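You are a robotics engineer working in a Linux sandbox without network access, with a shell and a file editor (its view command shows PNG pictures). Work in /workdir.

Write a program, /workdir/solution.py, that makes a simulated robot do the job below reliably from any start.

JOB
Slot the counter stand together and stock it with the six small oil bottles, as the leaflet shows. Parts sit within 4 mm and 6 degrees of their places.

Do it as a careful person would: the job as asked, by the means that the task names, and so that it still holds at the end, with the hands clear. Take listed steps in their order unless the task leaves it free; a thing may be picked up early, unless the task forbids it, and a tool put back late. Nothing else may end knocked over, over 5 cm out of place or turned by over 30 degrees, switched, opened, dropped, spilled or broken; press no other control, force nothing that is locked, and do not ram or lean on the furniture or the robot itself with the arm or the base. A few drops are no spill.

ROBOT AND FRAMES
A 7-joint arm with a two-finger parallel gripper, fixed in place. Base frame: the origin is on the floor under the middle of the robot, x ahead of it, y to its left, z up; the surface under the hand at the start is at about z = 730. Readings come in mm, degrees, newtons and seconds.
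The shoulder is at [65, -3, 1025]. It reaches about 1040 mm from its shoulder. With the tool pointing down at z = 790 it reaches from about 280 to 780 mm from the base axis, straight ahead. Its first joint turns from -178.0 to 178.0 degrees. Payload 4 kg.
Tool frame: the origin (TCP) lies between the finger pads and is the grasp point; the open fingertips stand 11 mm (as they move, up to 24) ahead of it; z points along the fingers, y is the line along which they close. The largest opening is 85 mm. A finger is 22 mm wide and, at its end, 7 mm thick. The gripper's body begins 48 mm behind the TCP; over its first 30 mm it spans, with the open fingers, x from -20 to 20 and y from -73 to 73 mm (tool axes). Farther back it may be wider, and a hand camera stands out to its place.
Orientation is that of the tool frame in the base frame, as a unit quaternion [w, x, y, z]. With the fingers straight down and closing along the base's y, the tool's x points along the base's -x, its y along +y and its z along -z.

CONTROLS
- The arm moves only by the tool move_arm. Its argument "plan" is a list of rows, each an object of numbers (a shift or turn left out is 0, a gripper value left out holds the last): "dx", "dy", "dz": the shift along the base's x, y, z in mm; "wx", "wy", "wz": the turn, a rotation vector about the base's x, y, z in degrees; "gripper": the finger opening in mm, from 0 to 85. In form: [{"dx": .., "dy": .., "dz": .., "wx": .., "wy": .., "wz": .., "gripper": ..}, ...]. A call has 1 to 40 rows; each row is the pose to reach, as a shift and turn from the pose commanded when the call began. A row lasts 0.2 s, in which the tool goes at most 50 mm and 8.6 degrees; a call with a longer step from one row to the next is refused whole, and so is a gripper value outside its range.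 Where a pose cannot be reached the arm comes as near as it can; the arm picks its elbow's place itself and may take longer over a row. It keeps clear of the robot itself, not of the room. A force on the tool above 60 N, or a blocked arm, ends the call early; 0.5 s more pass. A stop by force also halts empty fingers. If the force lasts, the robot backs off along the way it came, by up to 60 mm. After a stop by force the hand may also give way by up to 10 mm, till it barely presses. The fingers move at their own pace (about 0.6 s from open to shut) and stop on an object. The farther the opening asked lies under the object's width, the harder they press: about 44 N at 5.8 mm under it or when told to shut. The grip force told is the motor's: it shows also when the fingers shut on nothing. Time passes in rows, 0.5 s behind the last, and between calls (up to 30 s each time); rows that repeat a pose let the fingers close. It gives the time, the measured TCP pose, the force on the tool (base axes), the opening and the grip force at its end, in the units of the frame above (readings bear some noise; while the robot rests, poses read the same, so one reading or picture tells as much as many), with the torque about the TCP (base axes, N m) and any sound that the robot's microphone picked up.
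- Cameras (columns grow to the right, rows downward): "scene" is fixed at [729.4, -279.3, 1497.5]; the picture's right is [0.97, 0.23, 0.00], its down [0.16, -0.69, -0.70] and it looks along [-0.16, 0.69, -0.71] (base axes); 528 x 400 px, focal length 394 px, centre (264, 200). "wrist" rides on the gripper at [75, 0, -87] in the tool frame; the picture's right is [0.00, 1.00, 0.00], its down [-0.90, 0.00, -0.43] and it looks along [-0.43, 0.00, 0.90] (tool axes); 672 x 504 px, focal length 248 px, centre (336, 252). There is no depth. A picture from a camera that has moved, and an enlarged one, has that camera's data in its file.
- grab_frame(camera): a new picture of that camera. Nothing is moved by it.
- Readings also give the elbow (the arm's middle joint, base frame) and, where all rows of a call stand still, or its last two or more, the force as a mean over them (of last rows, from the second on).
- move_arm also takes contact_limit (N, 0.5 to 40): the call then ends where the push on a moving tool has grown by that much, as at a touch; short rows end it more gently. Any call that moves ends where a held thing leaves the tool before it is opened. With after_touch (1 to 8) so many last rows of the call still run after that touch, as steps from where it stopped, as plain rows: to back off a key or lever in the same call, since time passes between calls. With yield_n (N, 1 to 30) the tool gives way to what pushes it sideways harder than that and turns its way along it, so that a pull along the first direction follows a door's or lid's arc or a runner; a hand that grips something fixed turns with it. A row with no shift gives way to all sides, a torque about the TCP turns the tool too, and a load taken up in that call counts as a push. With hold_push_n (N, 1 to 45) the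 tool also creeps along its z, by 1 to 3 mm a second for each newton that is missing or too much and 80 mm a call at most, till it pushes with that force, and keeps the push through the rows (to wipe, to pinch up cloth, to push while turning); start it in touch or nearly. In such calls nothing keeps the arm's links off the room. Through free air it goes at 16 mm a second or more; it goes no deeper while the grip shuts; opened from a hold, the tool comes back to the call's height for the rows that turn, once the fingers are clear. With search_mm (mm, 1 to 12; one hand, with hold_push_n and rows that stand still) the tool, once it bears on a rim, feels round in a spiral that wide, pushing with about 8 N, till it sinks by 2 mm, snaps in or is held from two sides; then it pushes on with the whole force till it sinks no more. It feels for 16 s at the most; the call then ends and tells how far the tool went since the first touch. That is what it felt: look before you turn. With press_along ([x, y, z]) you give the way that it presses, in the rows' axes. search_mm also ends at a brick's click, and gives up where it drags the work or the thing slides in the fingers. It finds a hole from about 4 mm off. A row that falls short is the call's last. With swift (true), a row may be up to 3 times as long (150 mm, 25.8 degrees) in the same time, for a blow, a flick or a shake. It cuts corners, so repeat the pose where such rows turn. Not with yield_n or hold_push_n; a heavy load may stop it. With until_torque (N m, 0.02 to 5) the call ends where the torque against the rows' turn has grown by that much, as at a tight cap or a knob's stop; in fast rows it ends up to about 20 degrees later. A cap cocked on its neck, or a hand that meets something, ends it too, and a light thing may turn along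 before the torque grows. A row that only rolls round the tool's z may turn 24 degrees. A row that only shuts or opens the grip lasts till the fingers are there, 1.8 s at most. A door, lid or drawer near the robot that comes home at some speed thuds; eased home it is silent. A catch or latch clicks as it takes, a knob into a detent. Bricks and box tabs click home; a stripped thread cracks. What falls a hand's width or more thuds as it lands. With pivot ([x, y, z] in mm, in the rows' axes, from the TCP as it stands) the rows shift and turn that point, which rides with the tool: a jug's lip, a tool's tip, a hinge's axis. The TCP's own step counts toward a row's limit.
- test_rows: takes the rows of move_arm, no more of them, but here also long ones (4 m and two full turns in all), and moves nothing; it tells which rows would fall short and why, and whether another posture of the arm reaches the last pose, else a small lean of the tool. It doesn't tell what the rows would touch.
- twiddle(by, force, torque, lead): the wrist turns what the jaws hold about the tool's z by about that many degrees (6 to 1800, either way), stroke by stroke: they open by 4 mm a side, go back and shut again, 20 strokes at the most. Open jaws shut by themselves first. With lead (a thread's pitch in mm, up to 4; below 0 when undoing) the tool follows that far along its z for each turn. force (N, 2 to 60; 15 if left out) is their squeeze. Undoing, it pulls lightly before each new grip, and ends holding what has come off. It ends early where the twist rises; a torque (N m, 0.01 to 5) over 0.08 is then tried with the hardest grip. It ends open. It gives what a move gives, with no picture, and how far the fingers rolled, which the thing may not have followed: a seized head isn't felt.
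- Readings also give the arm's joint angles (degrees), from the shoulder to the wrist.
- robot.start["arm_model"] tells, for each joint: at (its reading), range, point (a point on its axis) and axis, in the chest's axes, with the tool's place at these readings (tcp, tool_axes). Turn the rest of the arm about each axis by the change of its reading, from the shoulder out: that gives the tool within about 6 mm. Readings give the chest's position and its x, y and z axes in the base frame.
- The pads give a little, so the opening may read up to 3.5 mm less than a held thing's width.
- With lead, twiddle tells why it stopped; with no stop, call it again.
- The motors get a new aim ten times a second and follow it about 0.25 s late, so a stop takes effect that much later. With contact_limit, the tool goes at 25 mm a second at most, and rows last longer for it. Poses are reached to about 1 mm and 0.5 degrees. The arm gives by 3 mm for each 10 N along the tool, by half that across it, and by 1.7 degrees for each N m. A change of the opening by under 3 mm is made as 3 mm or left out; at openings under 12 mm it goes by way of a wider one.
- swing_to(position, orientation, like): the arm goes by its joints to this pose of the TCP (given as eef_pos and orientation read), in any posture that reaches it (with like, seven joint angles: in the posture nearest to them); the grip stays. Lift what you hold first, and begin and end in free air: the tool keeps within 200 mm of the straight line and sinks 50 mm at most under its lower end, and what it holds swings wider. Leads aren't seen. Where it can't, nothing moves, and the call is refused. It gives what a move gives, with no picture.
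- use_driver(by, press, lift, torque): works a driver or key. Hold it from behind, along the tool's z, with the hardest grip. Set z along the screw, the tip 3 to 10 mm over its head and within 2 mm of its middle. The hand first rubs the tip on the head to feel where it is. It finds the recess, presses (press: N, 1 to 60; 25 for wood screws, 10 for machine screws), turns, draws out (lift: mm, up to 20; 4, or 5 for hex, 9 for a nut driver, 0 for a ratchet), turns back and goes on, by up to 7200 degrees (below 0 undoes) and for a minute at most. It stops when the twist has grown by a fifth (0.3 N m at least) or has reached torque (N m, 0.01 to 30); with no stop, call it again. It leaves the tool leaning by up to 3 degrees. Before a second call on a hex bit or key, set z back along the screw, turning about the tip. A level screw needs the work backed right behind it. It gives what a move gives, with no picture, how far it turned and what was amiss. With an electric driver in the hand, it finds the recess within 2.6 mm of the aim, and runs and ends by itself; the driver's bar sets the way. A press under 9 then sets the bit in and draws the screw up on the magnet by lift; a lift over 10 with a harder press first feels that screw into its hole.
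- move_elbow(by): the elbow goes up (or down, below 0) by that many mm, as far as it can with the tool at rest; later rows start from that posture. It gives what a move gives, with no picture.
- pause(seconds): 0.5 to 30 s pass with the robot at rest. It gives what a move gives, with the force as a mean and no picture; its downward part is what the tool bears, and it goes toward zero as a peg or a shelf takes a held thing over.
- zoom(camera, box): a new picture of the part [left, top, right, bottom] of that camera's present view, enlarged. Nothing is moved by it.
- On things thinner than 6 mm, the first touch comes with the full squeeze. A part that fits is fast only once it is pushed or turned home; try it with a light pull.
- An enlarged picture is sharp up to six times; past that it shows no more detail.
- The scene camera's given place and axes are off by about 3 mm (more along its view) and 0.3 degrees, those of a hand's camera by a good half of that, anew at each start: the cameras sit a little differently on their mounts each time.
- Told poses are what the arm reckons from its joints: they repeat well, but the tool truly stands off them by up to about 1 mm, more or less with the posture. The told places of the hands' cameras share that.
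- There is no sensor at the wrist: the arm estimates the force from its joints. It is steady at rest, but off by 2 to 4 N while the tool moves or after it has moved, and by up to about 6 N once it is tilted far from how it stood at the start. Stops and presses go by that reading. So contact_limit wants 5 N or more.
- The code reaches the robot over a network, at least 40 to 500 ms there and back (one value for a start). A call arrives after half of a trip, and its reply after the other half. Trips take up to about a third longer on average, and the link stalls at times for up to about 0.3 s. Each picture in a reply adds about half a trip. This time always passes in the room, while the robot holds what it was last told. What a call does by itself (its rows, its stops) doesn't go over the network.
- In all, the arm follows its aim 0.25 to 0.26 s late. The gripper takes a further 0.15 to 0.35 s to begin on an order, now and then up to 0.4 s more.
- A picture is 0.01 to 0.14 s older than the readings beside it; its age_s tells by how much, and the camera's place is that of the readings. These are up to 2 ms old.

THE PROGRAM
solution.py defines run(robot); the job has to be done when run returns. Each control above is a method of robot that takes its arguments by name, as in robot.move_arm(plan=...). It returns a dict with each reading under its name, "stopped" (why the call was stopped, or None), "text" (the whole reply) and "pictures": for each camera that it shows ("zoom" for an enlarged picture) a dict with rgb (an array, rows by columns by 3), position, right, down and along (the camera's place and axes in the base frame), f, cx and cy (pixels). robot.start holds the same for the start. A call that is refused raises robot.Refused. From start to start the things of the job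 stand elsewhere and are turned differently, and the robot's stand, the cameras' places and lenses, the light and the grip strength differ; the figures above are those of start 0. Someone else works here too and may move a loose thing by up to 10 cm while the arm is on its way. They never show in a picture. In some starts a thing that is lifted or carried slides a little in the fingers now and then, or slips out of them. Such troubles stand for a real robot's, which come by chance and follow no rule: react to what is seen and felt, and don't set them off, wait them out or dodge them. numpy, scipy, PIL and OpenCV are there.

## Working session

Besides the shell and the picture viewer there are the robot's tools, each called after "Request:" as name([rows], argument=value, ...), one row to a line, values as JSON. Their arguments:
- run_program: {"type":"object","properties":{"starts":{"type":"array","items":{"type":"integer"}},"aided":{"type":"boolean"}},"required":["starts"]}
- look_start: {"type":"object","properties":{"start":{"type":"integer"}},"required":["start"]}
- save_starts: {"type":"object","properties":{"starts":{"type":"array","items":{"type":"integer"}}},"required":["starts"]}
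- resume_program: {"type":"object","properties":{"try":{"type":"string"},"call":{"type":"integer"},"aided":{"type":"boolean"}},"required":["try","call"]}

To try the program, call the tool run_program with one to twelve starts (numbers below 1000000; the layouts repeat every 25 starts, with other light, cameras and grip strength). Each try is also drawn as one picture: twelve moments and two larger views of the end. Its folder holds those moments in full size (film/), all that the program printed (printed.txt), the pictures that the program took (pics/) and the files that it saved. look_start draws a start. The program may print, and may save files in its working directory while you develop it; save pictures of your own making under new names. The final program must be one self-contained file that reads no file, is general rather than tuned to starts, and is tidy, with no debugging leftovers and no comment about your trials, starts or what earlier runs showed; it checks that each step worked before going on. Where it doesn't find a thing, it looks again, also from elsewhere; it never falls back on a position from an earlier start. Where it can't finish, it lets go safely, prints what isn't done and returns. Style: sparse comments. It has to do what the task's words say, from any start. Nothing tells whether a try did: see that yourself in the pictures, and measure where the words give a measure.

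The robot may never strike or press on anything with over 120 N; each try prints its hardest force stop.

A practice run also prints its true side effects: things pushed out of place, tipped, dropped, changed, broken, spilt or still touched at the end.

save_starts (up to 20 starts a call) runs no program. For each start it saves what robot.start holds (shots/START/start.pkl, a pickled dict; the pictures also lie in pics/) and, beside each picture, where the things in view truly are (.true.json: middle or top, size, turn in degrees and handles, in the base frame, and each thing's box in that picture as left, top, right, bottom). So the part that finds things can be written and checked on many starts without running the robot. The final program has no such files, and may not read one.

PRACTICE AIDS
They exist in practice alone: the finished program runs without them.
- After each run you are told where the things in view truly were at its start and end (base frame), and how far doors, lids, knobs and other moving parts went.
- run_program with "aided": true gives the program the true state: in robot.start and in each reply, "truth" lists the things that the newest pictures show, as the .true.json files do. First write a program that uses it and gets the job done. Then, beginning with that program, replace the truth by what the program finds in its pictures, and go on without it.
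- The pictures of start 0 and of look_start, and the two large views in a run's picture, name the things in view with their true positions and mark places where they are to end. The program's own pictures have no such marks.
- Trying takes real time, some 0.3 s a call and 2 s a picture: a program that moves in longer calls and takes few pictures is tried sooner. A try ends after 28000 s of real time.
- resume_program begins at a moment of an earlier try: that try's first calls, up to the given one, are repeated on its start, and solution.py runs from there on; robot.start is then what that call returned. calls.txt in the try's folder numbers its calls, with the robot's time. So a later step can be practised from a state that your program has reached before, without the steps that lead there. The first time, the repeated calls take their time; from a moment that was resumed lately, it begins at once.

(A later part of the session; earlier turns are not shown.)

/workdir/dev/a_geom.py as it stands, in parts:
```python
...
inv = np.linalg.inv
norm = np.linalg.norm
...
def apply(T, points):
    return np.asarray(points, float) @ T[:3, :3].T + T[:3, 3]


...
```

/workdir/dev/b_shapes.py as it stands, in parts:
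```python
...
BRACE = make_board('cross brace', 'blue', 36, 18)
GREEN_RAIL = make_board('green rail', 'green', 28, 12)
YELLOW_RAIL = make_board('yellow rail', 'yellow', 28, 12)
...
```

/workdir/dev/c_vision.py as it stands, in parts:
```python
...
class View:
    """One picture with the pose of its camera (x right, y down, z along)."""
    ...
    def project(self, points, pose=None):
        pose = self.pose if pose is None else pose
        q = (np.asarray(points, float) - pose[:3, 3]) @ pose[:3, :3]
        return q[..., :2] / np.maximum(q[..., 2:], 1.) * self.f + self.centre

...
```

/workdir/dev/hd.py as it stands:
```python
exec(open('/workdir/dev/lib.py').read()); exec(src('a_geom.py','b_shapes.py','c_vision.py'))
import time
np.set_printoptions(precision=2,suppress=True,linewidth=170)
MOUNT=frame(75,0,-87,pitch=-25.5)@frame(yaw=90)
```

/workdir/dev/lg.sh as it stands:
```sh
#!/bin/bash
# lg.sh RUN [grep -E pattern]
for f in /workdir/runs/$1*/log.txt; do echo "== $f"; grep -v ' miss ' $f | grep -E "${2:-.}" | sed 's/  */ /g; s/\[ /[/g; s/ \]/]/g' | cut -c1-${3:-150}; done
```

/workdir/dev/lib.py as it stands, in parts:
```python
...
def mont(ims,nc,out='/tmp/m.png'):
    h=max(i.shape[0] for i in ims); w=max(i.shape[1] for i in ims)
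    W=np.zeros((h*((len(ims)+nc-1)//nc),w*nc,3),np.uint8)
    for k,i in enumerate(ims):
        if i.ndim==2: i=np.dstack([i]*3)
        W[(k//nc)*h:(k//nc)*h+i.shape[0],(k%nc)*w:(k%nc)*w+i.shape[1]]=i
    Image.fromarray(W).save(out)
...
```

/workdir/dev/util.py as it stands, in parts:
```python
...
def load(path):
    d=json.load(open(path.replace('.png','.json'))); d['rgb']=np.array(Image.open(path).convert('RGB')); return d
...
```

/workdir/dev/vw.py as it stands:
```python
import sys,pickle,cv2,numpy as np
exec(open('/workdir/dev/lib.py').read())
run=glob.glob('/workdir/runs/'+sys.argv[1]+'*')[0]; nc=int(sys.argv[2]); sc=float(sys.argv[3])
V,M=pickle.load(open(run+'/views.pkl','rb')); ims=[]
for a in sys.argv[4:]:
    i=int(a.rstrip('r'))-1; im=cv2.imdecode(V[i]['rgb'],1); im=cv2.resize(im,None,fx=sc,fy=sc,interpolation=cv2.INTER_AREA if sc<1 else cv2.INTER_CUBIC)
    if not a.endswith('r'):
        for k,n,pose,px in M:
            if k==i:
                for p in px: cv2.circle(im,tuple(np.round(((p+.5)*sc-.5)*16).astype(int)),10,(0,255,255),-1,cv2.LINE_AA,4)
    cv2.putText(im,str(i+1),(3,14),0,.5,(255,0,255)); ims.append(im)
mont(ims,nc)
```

```bash
cd /workdir && dev/lg.sh 013_start2 '.' 170 | sed -n 1,140p
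```

```text
== /workdir/runs/013_start2/log.txt
[2|6] found foot 1.5 [502.94 318.6] 125 err [2.6 3. 0.] tilt 0
[7|21] lens [-0.65 1.93 4.28 0.1 -0.09 0.1 0.15 1.77 -0.66 -0.15] 0.991304347826087
[12|36] found side panel 1.62 [377.23 517.78] 50 err [-0.6 1.1 0.2] tilt 0
[12|36] found side panel 1.37 [638.36 140.39] 43 err [-0.6 1.4 0.2] tilt 0
[12|36] found sign board 1.55 [666.8 109.53] 43 err [-0.3 0.9 0.2] tilt 0
[12|36] found cross brace 1.73 [344.8 544.41] 51 err [-0.7 1.8 0.7] tilt 0
[12|36] found green rail 1.64 [695.46 79.01] 43 err [-1.1 1. 0.7] tilt 0
[12|36] found yellow rail 1.59 [312.63 571.42] 51 err [-1.4 1. 0.7] tilt 0
[12|36] found shelf 1.69 [458.58 118.18] 141 err [0.3 0.5 0.7] tilt 0
[12|36] found shelf 1.54 [289.6 272.66] 132 err [1.3 1. 0.7] tilt 0
[12|36] found green bottle 1.82 [664.99 -15.58] 0 err [-1. -0.4 0.9] tilt 0
[12|36] found green bottle 1.59 [865.81 185.64] 0 err [-1.8 0.4 0.9] tilt 0
[12|36] found green bottle 1.42 [573.94 -33.91] 0 err [-0.9 0.9 0.9] tilt 0
[12|36] found yellow bottle 1.67 [214.99 585.94] 0 err [-1. 0.1 0.9] tilt 0
[12|36] found yellow bottle 1.61 [172.68 490.86] 0 err [-1.7 0.1 0.9] tilt 0
[12|36] found yellow bottle 1.39 [243.45 428.6] 0 err [-1.4 0.4 0.9] tilt 0
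[12|36] pick side panel [2. 0. 81.56] lean 26
[13|41] sight [-0.3 0.3 0. 0. 0. 0.21] 0.99 err [-0.3 0.8 0.2] tilt 0
[14|45] sight [0.01 -0.03 0. 0. 0. 0.04] 1.0 err [-0.3 0.8 0.2] tilt 0
[14|46] width 8.8 [1.5 -1.3 -1.] 39.6
[16|49] in hand wide [0.1 -0.17 0.03 0.11 0.19 0.08] 0.99 err [-0.3 0.8 0.3] tilt 0
[16|49] in hand [0.09 -0.16 0. 0.1 0. 0.08] 0.99
[18|57] in hand wide [-0. 0.04 -0.01 -0.01 0.13 -0.] 1.0 err [-0.2 1.1 0.2] tilt 0
[18|57] in hand [-0.01 0.03 -0. -0.01 0. 0.01] 1.0
[19|58] stand [0.22 0.06 0. 0. 0. 0.01] 0.99
[19|60] pushed 0 0 16 [-0.36 0.4 0.12 0.03 -0.09 0.13] [-1. -1.7 0.3]
[20|67] stand [-0.03 0.28 0. 0. 0. -0.11] 0.97
[20|67] sits side panel [-0.25 0.11 0.39 0.12 0.2 -0.07] 0.85
[20|67] pick side panel [2. 0. 81.56] lean 26
[21|72] sight [-0.16 0.33 0. 0. 0. 0.07] 0.99 err [-0.4 1. 0.2] tilt 0
[22|76] sight [-0.15 -0.1 0. 0. 0. -0.02] 0.99 err [-0.3 1.1 0.2] tilt 0
[22|77] width 9.1 [1.1 -0.8 0.8] 39.9
[24|80] in hand wide [0.22 0.08 -0.34 -0.02 0.07 0.] 1.0 err [-0.2 1.2 0.2] tilt 0
[24|80] in hand [0.19 0.06 0. -0.02 -0. 0.03] 1.0
[26|88] in hand wide [0.05 -0.08 -0.41 0. 0.08 0.] 1.0 err [-0.6 0.9 0.9] tilt 0
[26|88] in hand [0.01 -0.04 -0. 0.01 -0. -0.03] 1.0
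[27|89] stand [-0.04 -0.27 0. 0. 0. 0.02] 0.98
[27|91] pushed 0 0 16 [0.4 -0.02 -0.28 -0.31 -0.51 -0.11] [-0.5 -1.4 -1.1]
[28|98] stand [0.15 0.64 0. 0. 0. 0.1] 0.97
[28|98] sits side panel [-0.27 0.12 0.05 0.08 0.23 -0.09] 0.87
[28|98] sits side panel [-0.34 -0.1 1.11 -0.07 0.46 -0.19] 0.89
[28|98] pick cross brace [8. 0. 41.22] lean 16
[29|103] sight [0.62 0.34 0. 0. 0. -0.02] 1.0 err [-1.3 1.4 0.7] tilt 0
[30|107] sight [-0.25 0.02 0. 0. 0. 0.02] 1.0 err [-1.1 1.4 0.7] tilt 0
[30|108] width 6.1 [0.7 -1.4 -1.2] 38.8
[32|111] in hand wide [0.12 -0.19 -0.98 0.01 -0.3 0.04] 1.0 err [-1.1 1.3 0.7] tilt 0
[32|111] in hand [-0.15 -0.19 -0. 0. 0. 0.04] 1.0
[32|112] bearers [0.01 -0.09 -0.11] [0.18 0.01 0.79]
[34|119] in hand wide [0.35 0.02 -1.32 -0. -0.44 0.03] 1.0 err [0.8 0.9 0.7] tilt 0
[34|119] in hand [0. 0.02 0. 0. 0. 0.03] 1.0
[35|120] stand [-0.16 -0.42 0. 0. 0. 0.] 0.96
[35|122] pushed 0 0 20 [-0.12 -0.09 1.07 -0.03 -0.31 0.04] [0.7 -1.7 2.2]
[35|124] bearers [0.01 -0.09 -0.11] [0.18 0.01 0.79]
[36|129] stand [0.32 0.44 0. 0. 0. -0.24] 0.76
[36|129] sits side panel [-0.24 0.35 0.3 1.74 0.08 -0.11] 0.86
[36|129] sits side panel [-0.35 -0.07 0.5 0.46 0.29 -0.3] 0.89
[36|129] sits cross brace [0.79 -0.05 1.5 0.58 0.09 0.04] 1.0
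[36|129] pick shelf [0. 0. 23.23] lean 6
[37|134] sight [-0.41 -0.08 0. 0. 0. -0.1] 1.0 err [0.7 0.6 0.7] tilt 0
[38|138] sight [-0.03 0.17 0. 0. 0. -0.04] 0.94 err [0.8 0.4 0.7] tilt 0
[38|139] width 54.1 [-0.7 0. 0.8] 39.3
[40|142] in hand wide [0.17 -0.41 0.13 0.13 0.09 0.09] 0.98 err [0.7 0.4 0.6] tilt 0
[40|142] in hand [0.15 -0.41 0. 0.05 -0. 0.09] 0.99
[40|143] bearers [0.82 -0.18 0.33] [0.2 -0.15 0.69]
[42|150] in hand wide [0.02 0.03 0.28 0.01 0.09 -0.08] 0.93 err [1. 0.5 0.3] tilt 0
[42|150] in hand [0.04 0.03 0. 0. -0. -0.07] 0.93
[43|151] stand [0.18 -0.11 0. 0. 0. -0.09] 0.87
[43|153] pushed 0 0 14 [0.53 0.02 0.65 -0.04 0.1 -0.14] [1.2 0.3 1.]
[43|155] bearers [0.82 -0.18 0.33] [0.2 -0.15 0.69]
[44|160] stand [0.14 0.27 0. 0. 0. -0.04] 0.89
[44|160] sits side panel [-0.15 0.48 0.3 2.03 0.12 -0.09] 0.89
[44|160] sits side panel [-0.32 -0.14 0.42 0.69 0.07 -0.34] 0.91
[44|160] sits shelf [0.73 -0.25 1.03 0.25 0.28 -0.1] 0.71
[44|160] pick shelf [0. 0. 23.23] lean 6
[45|165] sight [0.4 -0.19 0. 0. 0. 0.01] 1.0 err [0.9 1.1 0.7] tilt 0
[46|169] sight [-0.01 -0.21 0. 0. 0. -0.04] 0.91 err [0.9 1.4 0.7] tilt 0
[46|170] width 54.1 [0.6 1.1 0.] 39.8
[48|173] in hand wide [0.24 -0.49 0.4 0.04 0.26 0.2] 0.95 err [1.2 -0.1 0.8] tilt 0
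[48|173] in hand [0.21 -0.5 -0. 0.01 -0. 0.21] 0.96
[48|174] bearers [2.53 0.02 0.16] [1.37 -0.22 0.36]
[50|181] in hand wide [-0.04 -0.04 0.4 0.03 0.29 0.05] 0.98 err [0.5 1. 0.2] tilt 0
[50|181] in hand [-0.09 -0.05 0. 0.01 0. 0.05] 0.98
[51|182] stand [-0.21 -0.36 0. 0. 0. -0.09] 0.98
[51|184] pushed 0 0 14 [-0.05 -0.13 0.25 -0.02 0.04 0.08] [1.5 -0.9 0.2]
[51|186] bearers [2.53 0.02 0.16] [1.37 -0.22 0.36]
[52|191] stand [0.48 0.29 0. 0. 0. 0.03] 0.81
[52|191] sits side panel [-0.33 0.33 0.12 2.02 0.14 -0.12] 0.85
[52|191] sits side panel [-0.43 -0.07 0.42 1.05 0.06 -0.32] 0.91
[52|191] sits shelf [1.97 -0.22 0.16 0.19 -0. -0.07] 0.72
[52|191] pick green rail [8. 0. 41.22] lean 16
[53|196] sight [0.5 -0.21 0. 0. 0. 0.01] 1.0 err [-1.6 1.2 0.7] tilt 0
[54|200] sight [-0.22 0.09 0. 0. 0. 0.16] 1.0 err [-1.4 1.1 0.7] tilt 0
[54|201] width 6.1 [1.1 -0.5 -1.5] 38.6
[56|204] in hand wide [0.95 -0.14 -1.61 -0. 1.86 0.07] 1.0 err [-1.4 1.2 0.7] tilt 0
[56|204] in hand [-0.05 0.14 -0. 0. -0. -0.24] 1.0
[56|205] bearers [3.23 -0.09 0.06] [1.92 -0.33 0.41]
[58|212] in hand wide [-1.17 -0.11 -1.63 -0. -0.81 0.06] 1.0 err [-1.1 -0.8 -2.2] tilt 2
[58|212] in hand [-1.24 -0.12 -0. -0. -0. 0.07] 1.0
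[59|213] stand [-0.36 -0.2 0. 0. 0. 0.17] 0.96
[59|215] pushed 0 0 20 [-0.48 -0.09 2.81 -0.02 0.15 -0.07] [-0.8 0.4 2.4]
[59|216] pushed 0 0 36.0 [0.19 0.75 1.95 0.31 -0.2 -0.18] [-1.6 0.2 2.6]
[59|218] bearers [3.23 -0.09 0.06] [1.92 -0.33 0.41]
[60|223] stand [0.37 0.61 0. 0. 0. -0.12] 0.83
[60|223] sits side panel [-0.34 0.09 0.43 1.97 0.12 -0.09] 0.85
[60|223] sits side panel [-0.46 0.11 0.59 1.8 0.16 -0.35] 0.88
[60|223] sits green rail [2.68 -0.15 0.16 -0.35 -0.4 -0.05] 0.99
[60|223] pick yellow rail [8. 0. 41.22] lean 16
[61|228] sight [-1.64 0.32 0. 0. 0. -0.08] 1.0 err [0.3 0.7 0.7] tilt 0
[62|232] sight [0.49 -0.02 0. 0. 0. 0.09] 1.0 err [-0.2 0.7 0.7] tilt 0
[62|233] width 6.1 [2.3 -0.4 1.7] 38.6
[64|236] in hand wide [1.08 -0.44 -0.26 0.18 -0.48 0.14] 1.0 err [-0.2 0.7 0.7] tilt 1
[64|236] in hand [-0.07 -0.43 0. 0.02 -0. 0.12] 1.0
[64|237] bearers [1.82 -0.21 0.56] [1.26 -0.3 0.78]
[66|244] in hand wide [-0.18 0.11 -0.42 0.18 -0.43 -0.13] 1.0 err [-0.1 -0.6 1.1] tilt 0
[66|244] in hand [-0.01 0.12 0. 0.02 -0. -0.14] 1.0
[67|245] stand [-0.32 -0.24 0. 0. 0. -0.] 0.9
[67|247] pushed 0 0 20 [-0.91 0.01 -0.08 0.13 0.31 0.16] [-0.5 0.7 1.7]
[67|249] bearers [1.82 -0.21 0.56] [1.26 -0.3 0.78]
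[68|254] stand [0.47 0.02 0. 0. 0. 0.1] 0.92
[68|254] sits side panel [-0.51 0.29 0.23 2. 0.18 -0.01] 0.83
[68|254] sits side panel [-0.63 -0.09 0.44 1.56 0.16 -0.27] 0.85
[68|254] sits yellow rail [1.45 -0.31 -1.28 -0.57 -0.66 0.02] 0.87
[68|254] pick green bottle [-6.53 -1.75 126.31] lean 25
[69|259] sight [-0.92 0.03 0. 0. 0. 0.] 1.0 err [-0.9 0.3 0.9] tilt 0
[70|263] sight [0.01 -0. 0. 0. 0. 0.] 1.0 err [-0.9 0.3 0.9] tilt 0
[70|264] width 23.7 [0.1 -1.2 0.1] 39.8
[72|267] in hand wide [0.18 -0.6 0.26 -0.06 -0.78 0.] 0.96 err [-1. 0.2 0.9] tilt 0
[72|267] in hand [0.17 -0.63 0. 0.02 -0. 0.] 1.0
[72|268] bearers [1.97 -0.17 0.16]
[74|275] in hand wide [0.06 -0.01 0.45 0.38 -1.28 0.] 0.96 err [-0.7 1. 0.7] tilt 0
[74|275] in hand [0.01 0.01 -0. 0.03 -0. 0.] 0.96
[75|276] stand [-0.06 -0.27 0. 0. 0. 0.1] 0.92
[75|278] pushed 0 0 6 [0.33 -0.09 0.51 0.06 -0. -0.2] [1.7 -0.1 1.1]
[75|280] bearers [1.97 -0.17 0.16]
[76|285] stand [-0.28 0.35 0. 0. 0. -0.09] 0.93
[76|285] sits green bottle [1.21 1.42 -1.88 0.34 0.03 0.] 0.85
[76|285] pick green bottle [-4.14 0. 125.94] lean 15
[77|290] sight [0.13 0.33 0. 0. 0. 0.] 0.86 err [-1.1 0.6 0.9] tilt 0
[78|294] sight [-0.22 -0.13 0. 0. 0. 0.] 0.93 err [-0.8 0.7 0.9] tilt 0
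```

```bash
cd /workdir && python dev/vw.py 013_start2 4 0.6 31r 32r 33r 34r 55r 56r 57r 58r 63r 64r 65r 66r
```

```text
(no output)
```

View /tmp/m.png

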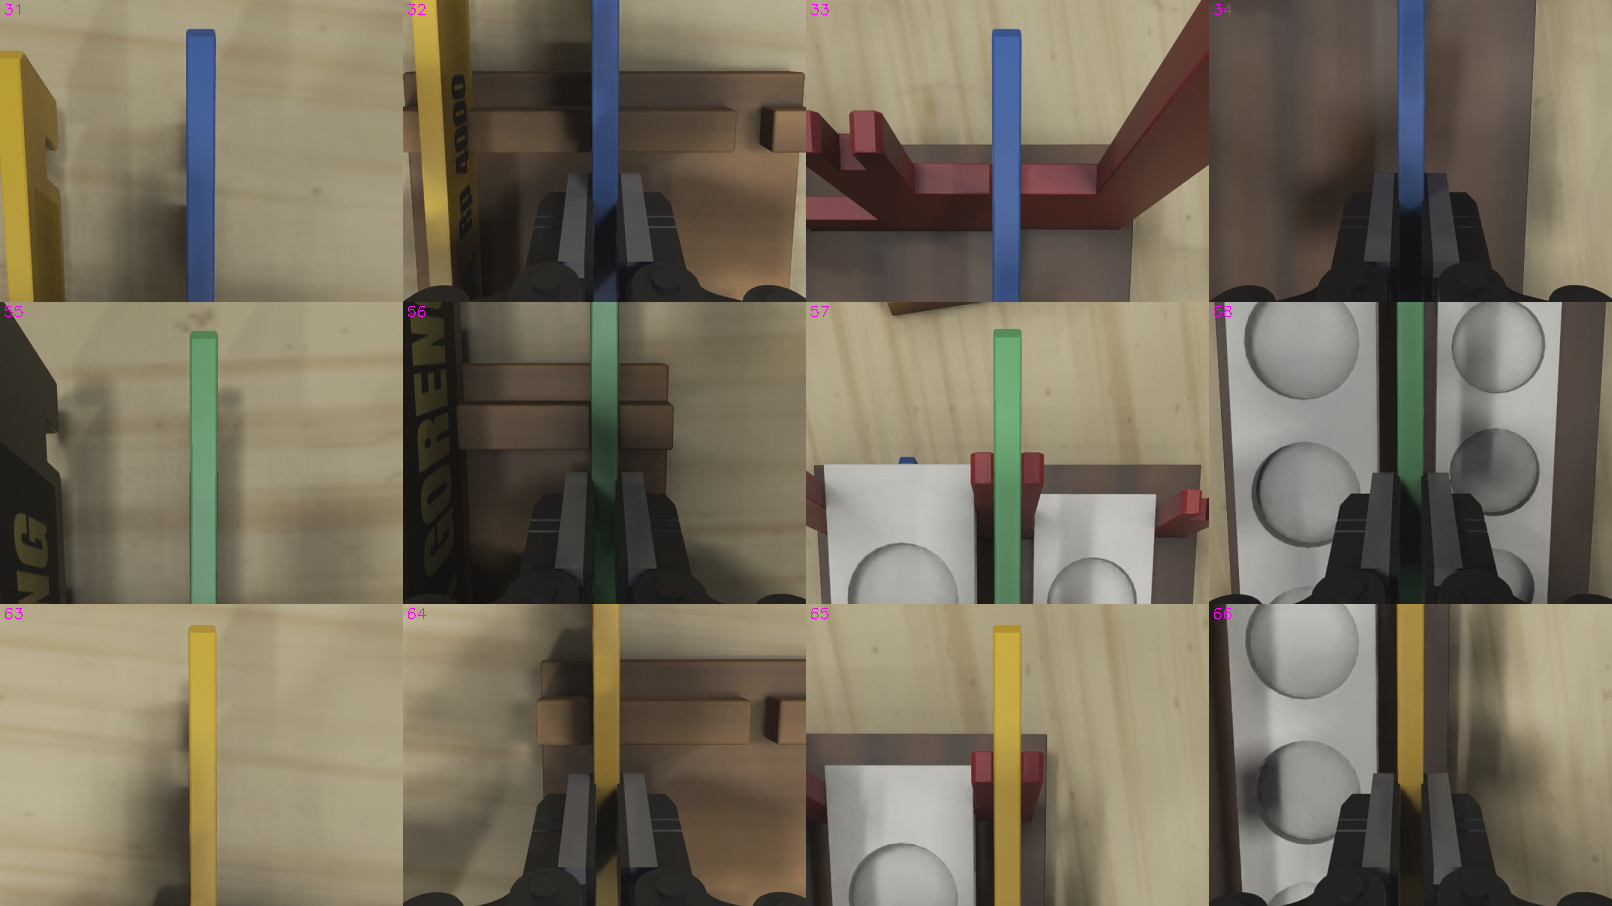

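```bash
cd /workdir && for r in 012 013_start0 013_start2 013_start4; do dev/lg.sh $r 'pick|in hand wide|SLIP' 120 | awk '/==/{print;next} /pick/{p=$3" "$4; n=0; next} {n++; if(n==1){ref=$0} else { if ($0 ~ /tilt [1-9]/ || $0 ~ /SLIP/ || $0 ~ / -[2-9]\.[0-9]*\] tilt/) {print p; print "   " ref; print "   " $0}}}'; done
```

```text
== /workdir/runs/012_start1/log.txt
== /workdir/runs/013_start0/log.txt
cross brace
   [34|123] in hand wide [1.46 0.51 -0.73 -0.03 -0.26 0.01] 1.0 err [-0. 1.5 0.7] tilt 0
   [39|139] in hand wide [-0.08 -0.02 -2.28 0. 2.21 0.01] 1.0 err [-0.5 1.2 2.7] tilt 5
cross brace
   [34|123] in hand wide [1.46 0.51 -0.73 -0.03 -0.26 0.01] 1.0 err [-0. 1.5 0.7] tilt 0
   [42|147] in hand wide [-0.04 0.1 -2.73 -0.01 2.76 -0.1] 1.0 err [0.1 0.7 2.6] tilt 6
== /workdir/runs/013_start2/log.txt
green rail
   [56|204] in hand wide [0.95 -0.14 -1.61 -0. 1.86 0.07] 1.0 err [-1.4 1.2 0.7] tilt 0
   [58|212] in hand wide [-1.17 -0.11 -1.63 -0. -0.81 0.06] 1.0 err [-1.1 -0.8 -2.2] tilt 2
yellow bottle
   [112|422] in hand wide [-0.07 0.23 0.34 -0.23 -0.04 0.] 0.98 err [-0.7 0.4 0.9] tilt 0
   [114|430] in hand wide [-0.08 -0.47 -4.71 0.62 -0.22 0.] 1.0 err [-1.2 -0.3 -3.3] tilt 1
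yellow bottle
   [112|422] in hand wide [-0.07 0.23 0.34 -0.23 -0.04 0.] 0.98 err [-0.7 0.4 0.9] tilt 0
   [117|437] in hand wide [-0.04 -0.71 -4.29 0.14 0. -0.] 1.0 err [-1.3 -1. -3.2] tilt 0
yellow bottle
   [112|422] in hand wide [-0.07 0.23 0.34 -0.23 -0.04 0.] 0.98 err [-0.7 0.4 0.9] tilt 0
   [120|444] in hand wide [-0. -0.43 -3.86 -0.2 0.16 -0.] 1.0 err [-0.7 -0.9 -3.] tilt 0
yellow bottle
   [112|422] in hand wide [-0.07 0.23 0.34 -0.23 -0.04 0.] 0.98 err [-0.7 0.4 0.9] tilt 0
   [123|451] in hand wide [-0.2 -0.3 -4.02 -0.37 -0.01 0.] 0.96 err [-0.7 -0.6 -2.7] tilt 1
yellow bottle
   [112|422] in hand wide [-0.07 0.23 0.34 -0.23 -0.04 0.] 0.98 err [-0.7 0.4 0.9] tilt 0
   [126|458] in hand wide [0.19 -0.45 -4.19 -0.13 0.32 -0.] 0.94 err [-1.1 -1.1 -2.5] tilt 1
yellow bottle
   [112|422] in hand wide [-0.07 0.23 0.34 -0.23 -0.04 0.] 0.98 err [-0.7 0.4 0.9] tilt 0
   [129|465] in hand wide [0.03 -0.51 -4.23 0.12 0.13 0.] 0.93 err [-0.9 -1.2 -2.9] tilt 0
== /workdir/runs/013_start4/log.txt
side panel
   [16|49] in hand wide [0.04 0.07 1.29 0.08 0.45 -0.05] 1.0 err [-0.1 -1. 2.4] tilt 0
   [18|57] in hand wide [0.6 0.04 -1.42 -0.07 2.62 -0.22] 0.98 err [2.6 0.6 -0.4] tilt 2
shelf [0.
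   [40|144] in hand wide [-0.01 0.2 0.74 -0. 0.29 -0.15] 0.72 err [-1.1 -0.7 2.7] tilt 0
   [40|146] SLIPPED shelf [338.48 274.57 918.25] time: 216.6 eef_pos: [339.4, 274.2, 941.9] orientation: [-0.049, 0.387, 0.
shelf [0.
   [46|167] in hand wide [-0.23 0.32 0.36 -0. -0.24 0.09] 1.0 err [-1.2 0.2 2.9] tilt 0
   [48|175] in hand wide [0.07 -0.01 0.65 -0.03 0.46 -0.02] 0.95 err [-0.3 0.7 2.6] tilt 1
```

```bash
cd /workdir && python - <<'E'
import json,pickle,numpy as np
for k in range(12):
    s=pickle.load(open(f'shots/{k}/start.pkl','rb'))
    T=json.load(open(f'shots/{k}/pics/000_scene.true.json'))['things']
    f=[t for t in T if t['name']=='stand foot'][0]
    print(k,s['eef_pos'],s['joint angles'],s['chest position'],round(s['pictures']['wrist']['f']),f['centre'],f['yaw'],f['foot_top_z'], np.round(s['pictures']['scene']['position']))
print(f)
print(s.keys())
E
cat runs/013_start7/log.txt | cut -c1-160; tail -5 runs/013_start7/calls.txt | cut -c1-200
```

```text
0 [254.2, 383.4, 1026.8] [61.6, 17.8, -1.9, 88.7, 0.6, 73.5, 116.5] [0.0, 0.1, 1024.7] 248 [587.0, 397.0, 740.0] -54.0 [730.0, 750.0] [ 729. -279. 1498.]
1 [415.9, 196.9, 1060.2] [3.2, 16.7, -34.5, 87.3, 9.5, 78.9, 141.7] [0.0, -0.1, 1024.9] 248 [508.0, 387.0, 740.0] -37.0 [730.0, 750.0] [-615.  587. 1616.]
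2 [192.0, 417.7, 1039.1] [72.4, 18.4, 0.2, 85.5, -0.1, 76.1, 107.8] [-0.1, -0.0, 1024.9] 248 [499.0, 319.0, 740.0] -55.0 [730.0, 750.0] [ 540. -246. 1665.]
3 [529.1, -123.8, 995.3] [11.4, 29.9, 42.9, 82.9, -20.6, 75.2, -147.1] [0.1, -0.1, 1024.9] 248 [515.0, 273.0, 740.0] 149.0 [730.0, 750.0] [-823.  562. 1937.]
4 [351.8, 296.8, 1059.5] [42.8, 15.0, -3.3, 86.5, 0.9, 78.5, 133.9] [-0.1, 0.0, 1024.7] 248 [599.0, 266.0, 740.0] -137.0 [730.0, 750.0] [ 865. -888. 1579.]
5 [516.8, -150.3, 1029.1] [7.8, 27.7, 42.5, 79.4, -18.6, 80.0, -145.4] [0.0, 0.2, 1024.6] 248 [615.0, 373.0, 740.0] -43.0 [730.0, 750.0] [-233.  462. 1593.]
6 [161.2, 430.6, 1057.9] [73.3, 18.7, -4.8, 81.7, 1.6, 79.7, 101.7] [0.0, -0.0, 1024.9] 248 [502.0, 337.0, 740.0] -50.0 [730.0, 750.0] [ 600. -564. 1402.]
7 [460.0, -9.3, 1052.9] [125.7, -44.9, 79.9, 92.1, 44.4, 95.5, 135.6] [0.1, -0.0, 1024.7] 248 [558.0, 303.0, 740.0] -44.0 [730.0, 750.0] [-618.  481. 1540.]
8 [489.2, 180.8, 973.9] [-1.5, 29.7, -37.8, 87.4, 19.0, 69.3, 140.7] [-0.1, 0.1, 1024.9] 248 [581.0, 236.0, 740.0] -42.0 [730.0, 750.0] [  722. -1186.  1713.]
9 [498.0, 89.7, 1044.8] [-26.2, 32.2, -64.3, 81.5, 28.9, 84.1, 142.6] [0.1, 0.1, 1024.7] 248 [464.0, 381.0, 740.0] -43.0 [730.0, 750.0] [-570.  560. 1680.]
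10 [371.1, 272.5, 1015.5] [33.4, 16.5, -10.1, 93.1, 3.1, 70.6, 136.0] [-0.0, 0.0, 1024.7] 248 [489.0, 307.0, 740.0] -40.0 [730.0, 750.0] [ 645. -323. 1596.]
11 [172.8, 426.3, 1008.4] [73.2, 20.0, -2.5, 89.0, 1.0, 70.9, 104.1] [-0.2, -0.1, 1024.7] 248 [613.0, 274.0, 740.0] -50.0 [730.0, 750.0] [ 752. -902. 2162.]
{'name': 'stand foot', 'centre': [613.0, 274.0, 740.0], 'size': [250.0, 190.0, 20.0], 'yaw': -50.0, 'tilt': 0, 'foot_top_z': [730.0, 750.0], 'box': [279, 181, 359, 255]}
dict_keys(['stopped', 'text', 'time', 'eef_pos', 'orientation', 'force', 'torque', 'gripper_width', 'grasp_force', 'joint angles', 'elbow', 'chest position', 'chest axes', 'pictures', 'arm_model'])
[0|1]       miss [  3.5  -57.89  -5.1 ] [-1.66  1.02 17.89] F [ 0.1  1.  -2.3] 
[0|2]       miss [  3.4  -57.19  -4.4 ] [-1.28  0.85 17.48] F [ 0.   0.4 -1.1] 
[1|5]       miss [ 0.91  0.4  -0.18] [-0.1   0.37  0.09] F [-1.7  1.7  0.6] 
[2|7]   found foot 1.13 [557.27 306.41] 136 err [-2.9  2.   0. ] tilt 0
[2|8]       miss [ 10.29 -38.89  13.66] [  1.66   1.82 -25.86] F [ 0.  -0.5 -0.3] 
4 7.1 s grab_frame
5 10.3 s move_arm
6 11.4 s pause
7 11.6 s grab_frame
8 16.9 s move_arm
```

```bash
cd /workdir && dev/lg.sh 013_start2 'bottle|in hand' 130 | sed -n '/pick green/,$p' | grep -v 'hand \[' | head -32; python - <<'E'
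import json,pickle,numpy as np
for k in range(12):
    T=json.load(open(f'shots/{k}/pics/000_scene.true.json'))['things']
    f=[t for t in T if t['name']=='stand foot'][0]
    a=np.radians(f['yaw']); R=np.array([[np.cos(a),np.sin(a)],[-np.sin(a),np.cos(a)]])
    if (R@np.array(f['centre'][:2]))[1]<0: R=-R
    job=('stand foot','side panel','cross brace','yellow price rail','green price rail','sign board','bottle shelf','small palm oil bottle','small coconut oil bottle')
    print(k,[(t['name'],(R@(np.array(t['centre'][:2])-f['centre'][:2])).round().astype(int).tolist(),np.round(t['size']).astype(int).tolist(),round((t['yaw']-f['yaw']+90)%180-90)) for t in T if t['name'] not in job and np.hypot(*(np.array(t['centre'][:2])-f['centre'][:2]))<700])
E
```

```text
[68|254] pick green bottle [-6.53 -1.75 126.31] lean 25
[72|267] in hand wide [0.18 -0.6 0.26 -0.06 -0.78 0.] 0.96 err [-1. 0.2 0.9] tilt 0
[74|275] in hand wide [0.06 -0.01 0.45 0.38 -1.28 0.] 0.96 err [-0.7 1. 0.7] tilt 0
[76|285] sits green bottle [1.21 1.42 -1.88 0.34 0.03 0.] 0.85
[76|285] pick green bottle [-4.14 0. 125.94] lean 15
[80|298] in hand wide [-1.09 0.51 -2.46 -0.18 -0.08 -0.] 0.81 err [-1. 0.6 0.9] tilt 0
[82|306] in hand wide [-1.52 0.04 -3.95 0.02 -0.69 -0.] 0.94 err [0.1 0.2 0.4] tilt 0
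[84|316] sits green bottle [1.51 0.7 2.37 0.24 -0. -0.] 0.57
[84|316] pick green bottle [-4.14 0. 125.94] lean 15
[88|329] in hand wide [-0.21 -0.27 0.7 0.39 -0.01 0.] 0.89 err [-1.1 1. 0.6] tilt 0
[90|337] in hand wide [-0.81 0.22 -0.95 -0.2 -0.54 0.] 0.87 err [-0.4 0.8 1.] tilt 0
[92|347] sits green bottle [2.49 1.76 1.55 0.81 -0.26 -0.] 0.64
[92|347] pick yellow bottle [-2.07 -3.59 125.94] lean 15
[96|360] in hand wide [0.07 -0.1 0.26 0. -0.16 0.] 0.95 err [-0.7 0.3 1.3] tilt 0
[98|368] in hand wide [-0.47 -0.38 -0.52 0.02 -0.51 -0.] 0.86 err [-0.8 0.1 1.4] tilt 0
[100|378] sits yellow bottle [0.62 0.72 -0.78 0.15 0.06 0.] 0.94
[100|378] pick yellow bottle [-1.07 -4. 125.94] lean 15
[104|391] in hand wide [0.08 0.28 0.72 -0.39 0.16 -0.] 0.91 err [-1.6 0.3 0.9] tilt 0
[106|399] in hand wide [0.13 -0.19 0.13 0.15 0.15 0.] 0.99 err [-0.7 -0.4 1.] tilt 0
[108|409] sits yellow bottle [1.02 1.03 -1.19 -0.01 -0.06 -0.] 0.87
[108|409] pick yellow bottle [-1.07 -4. 125.94] lean 15
[112|422] in hand wide [-0.07 0.23 0.34 -0.23 -0.04 0.] 0.98 err [-0.7 0.4 0.9] tilt 0
[114|430] in hand wide [-0.08 -0.47 -4.71 0.62 -0.22 0.] 1.0 err [-1.2 -0.3 -3.3] tilt 1
[117|437] in hand wide [-0.04 -0.71 -4.29 0.14 0. -0.] 1.0 err [-1.3 -1. -3.2] tilt 0
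[120|444] in hand wide [-0. -0.43 -3.86 -0.2 0.16 -0.] 1.0 err [-0.7 -0.9 -3.] tilt 0
[123|451] in hand wide [-0.2 -0.3 -4.02 -0.37 -0.01 0.] 0.96 err [-0.7 -0.6 -2.7] tilt 1
[126|458] in hand wide [0.19 -0.45 -4.19 -0.13 0.32 -0.] 0.94 err [-1.1 -1.1 -2.5] tilt 1
[129|465] in hand wide [0.03 -0.51 -4.23 0.12 0.13 0.] 0.93 err [-0.9 -1.2 -2.9] tilt 0
0 [('pan rest', [-469, -263], [58, 5, 143], -81)]
1 [('board holder', [209, -57], [120, 100, 24], -8)]
2 [('pan rest', [-469, -204], [58, 5, 143], -80)]
3 [('board holder', [233, -93], [120, 100, 24], -18)]
4 [('board holder', [2, -253], [120, 100, 24], -70)]
5 []
6 [('pan rest', [-473, -176], [58, 5, 143], -85)]
7 [('board holder', [237, -102], [120, 100, 24], -17)]
8 [('board holder', [205, -78], [120, 100, 24], -6)]
9 [('board holder', [211, -18], [120, 100, 24], -4)]
10 [('board holder', [-214, 7], [120, 100, 24], -3)]
11 [('pan rest', [-493, -211], [58, 5, 143], -85)]
```

```bash
cd /workdir && python dev/vw.py 013_start2 4 0.6 79 80 81 82 71 72 113 114
```

```text
(no output)
```

View /tmp/m.png

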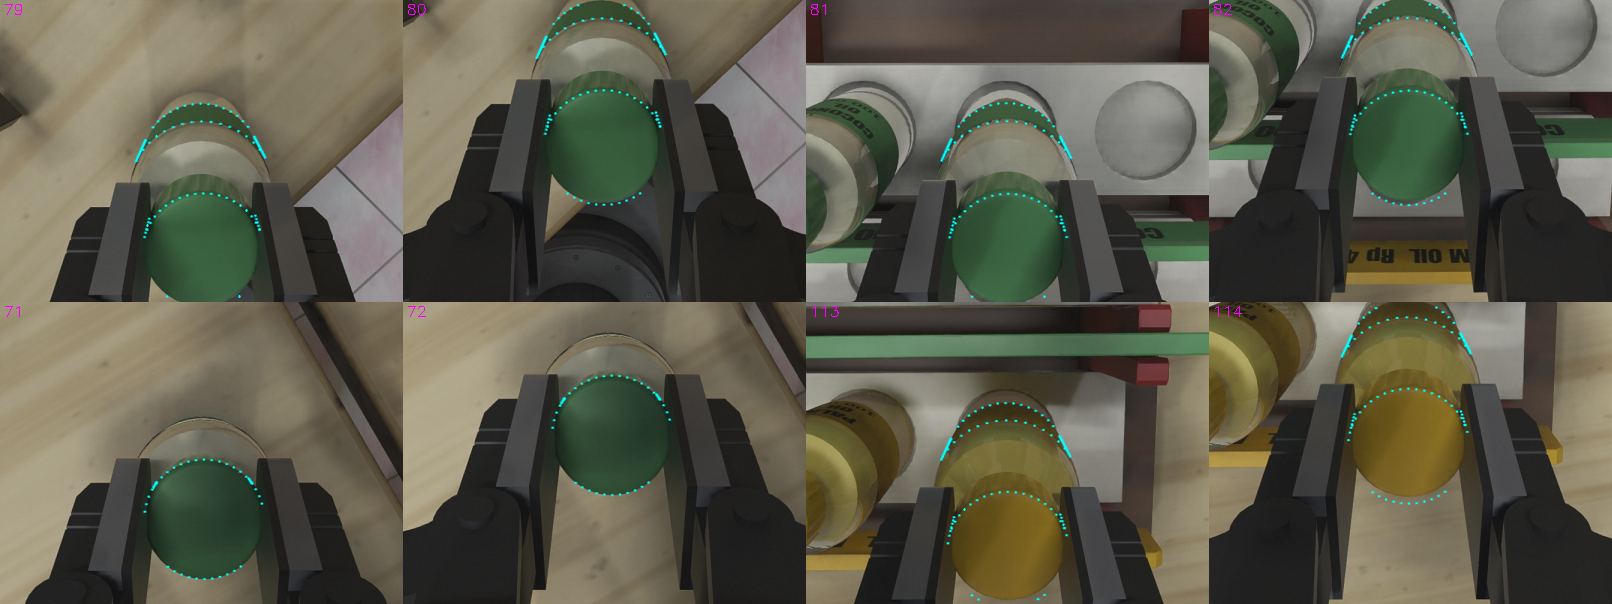

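```bash
cd /workdir && cat >> dev/hd.py <<'E'
def load(run):
    V,M=pickle.load(open(glob.glob('/workdir/runs/'+run+'*')[0]+'/views.pkl','rb')); out=[None]
    for v in V:
        w=View.__new__(View); w.__dict__.update(v); w.rgb=cv2.imdecode(v['rgb'],1).astype(np.float32); out.append(w)
    return out,M
E
python - <<'E'
exec(open('dev/hd.py').read())
for run,items in (('013_start2',((31,BRACE),(33,BRACE),(55,GREEN_RAIL),(63,YELLOW_RAIL),(65,YELLOW_RAIL))),):
    V,M=load(run)
    for i,sh in items:
        v=V[i]; pose=[m[2] for m in M if m[0]==i-1][0]; h=sh.high[2]
        eye=apply(inv(pose),v.pose[:3,3])
        xs=np.arange(106,118,.05)
        prof=0
        for y in (-1.5,-1,-.5,0,.5,1,1.5):
            p=v.project(apply(pose,np.c_[xs,np.full(len(xs),y),np.full(len(xs),h)])).astype(np.float32)
            prof=prof+cv2.remap(v.rgb,p[None,:,0],p[None,:,1],cv2.INTER_CUBIC)[0]/7
        s=norm(ndimage.gaussian_filter1d(prof,2,axis=0,order=1),axis=1)
        pk=[(round(xs[k],2),round(float(s[k]),1)) for k in range(1,len(s)-1) if s[k]>s[k-1] and s[k]>=s[k+1] and s[k]>.4]
        print(i,'tan',round((113-eye[0])/(eye[2]-h),3),pk)
        ys=np.arange(-5,5,.05); prof=0
        for x in np.arange(96,108,1.):
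            p=v.project(apply(pose,np.c_[np.full(len(ys),x),ys,np.full(len(ys),h)])).astype(np.float32)
            prof=prof+cv2.remap(v.rgb,p[None,:,0],p[None,:,1],cv2.INTER_CUBIC)[0]/12
        s=norm(ndimage.gaussian_filter1d(prof,2,axis=0,order=1),axis=1)
        print('    across',[(round(ys[k],2),round(float(s[k]),1)) for k in range(1,len(s)-1) if s[k]>s[k-1] and s[k]>=s[k+1] and s[k]>.4])
v=V[31]; im=v.rgb[20:150,0:400].astype(np.uint8); mont([cv2.resize(im,None,fx=3,fy=3,interpolation=cv2.INTER_CUBIC),cv2.resize(v.rgb[70:370,0:130].astype(np.uint8),None,fx=2,fy=2,interpolation=cv2.INTER_CUBIC)],2)
E
```

```text
31 tan 0.551 [(np.float64(109.65), 5.6), (np.float64(111.0), 26.3), (np.float64(113.85), 0.5), (np.float64(116.15), 53.2)]
    across [(np.float64(-3.0), 21.7), (np.float64(-2.55), 5.3), (np.float64(3.0), 25.5)]
33 tan 0.551 [(np.float64(109.6), 5.9), (np.float64(111.0), 26.3), (np.float64(112.45), 0.5), (np.float64(116.15), 58.3)]
    across [(np.float64(-4.8), 0.5), (np.float64(-3.0), 26.6), (np.float64(-2.55), 6.0), (np.float64(2.5), 6.1), (np.float64(3.0), 22.7), (np.float64(4.35), 0.5), (np.float64(4.75), 0.7)]
55 tan 0.52 [(np.float64(109.5), 7.4), (np.float64(111.0), 13.9), (np.float64(111.7), 1.1), (np.float64(112.0), 1.1), (np.float64(112.45), 0.8), (np.float64(113.05), 0.6), (np.float64(114.25), 1.3), (np.float64(114.8), 1.2), (np.float64(115.25), 1.0), (np.float64(116.5), 50.9)]
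    across [(np.float64(-3.75), 0.7), (np.float64(-3.1), 17.1), (np.float64(-2.8), 5.2), (np.float64(-2.55), 8.1), (np.float64(2.5), 8.8), (np.float64(2.95), 15.9), (np.float64(3.65), 0.6)]
63 tan 0.52 [(np.float64(111.0), 7.8), (np.float64(112.45), 12.5), (np.float64(113.2), 0.4), (np.float64(114.2), 0.4), (np.float64(114.75), 0.6), (np.float64(116.15), 1.3), (np.float64(116.45), 54.7)]
    across [(np.float64(-3.7), 0.5), (np.float64(-3.0), 10.8), (np.float64(-2.45), 5.5), (np.float64(2.55), 4.8), (np.float64(3.05), 9.8), (np.float64(4.0), 0.5), (np.float64(4.35), 0.5), (np.float64(4.7), 0.5)]
65 tan 0.52 [(np.float64(110.15), 0.5), (np.float64(111.0), 8.7), (np.float64(111.3), 0.4), (np.float64(112.45), 11.5), (np.float64(116.45), 53.6)]
    across [(np.float64(-3.9), 0.6), (np.float64(-3.05), 13.7), (np.float64(-2.85), 8.9), (np.float64(-2.55), 5.2), (np.float64(2.5), 5.1), (np.float64(3.05), 11.8)]
```

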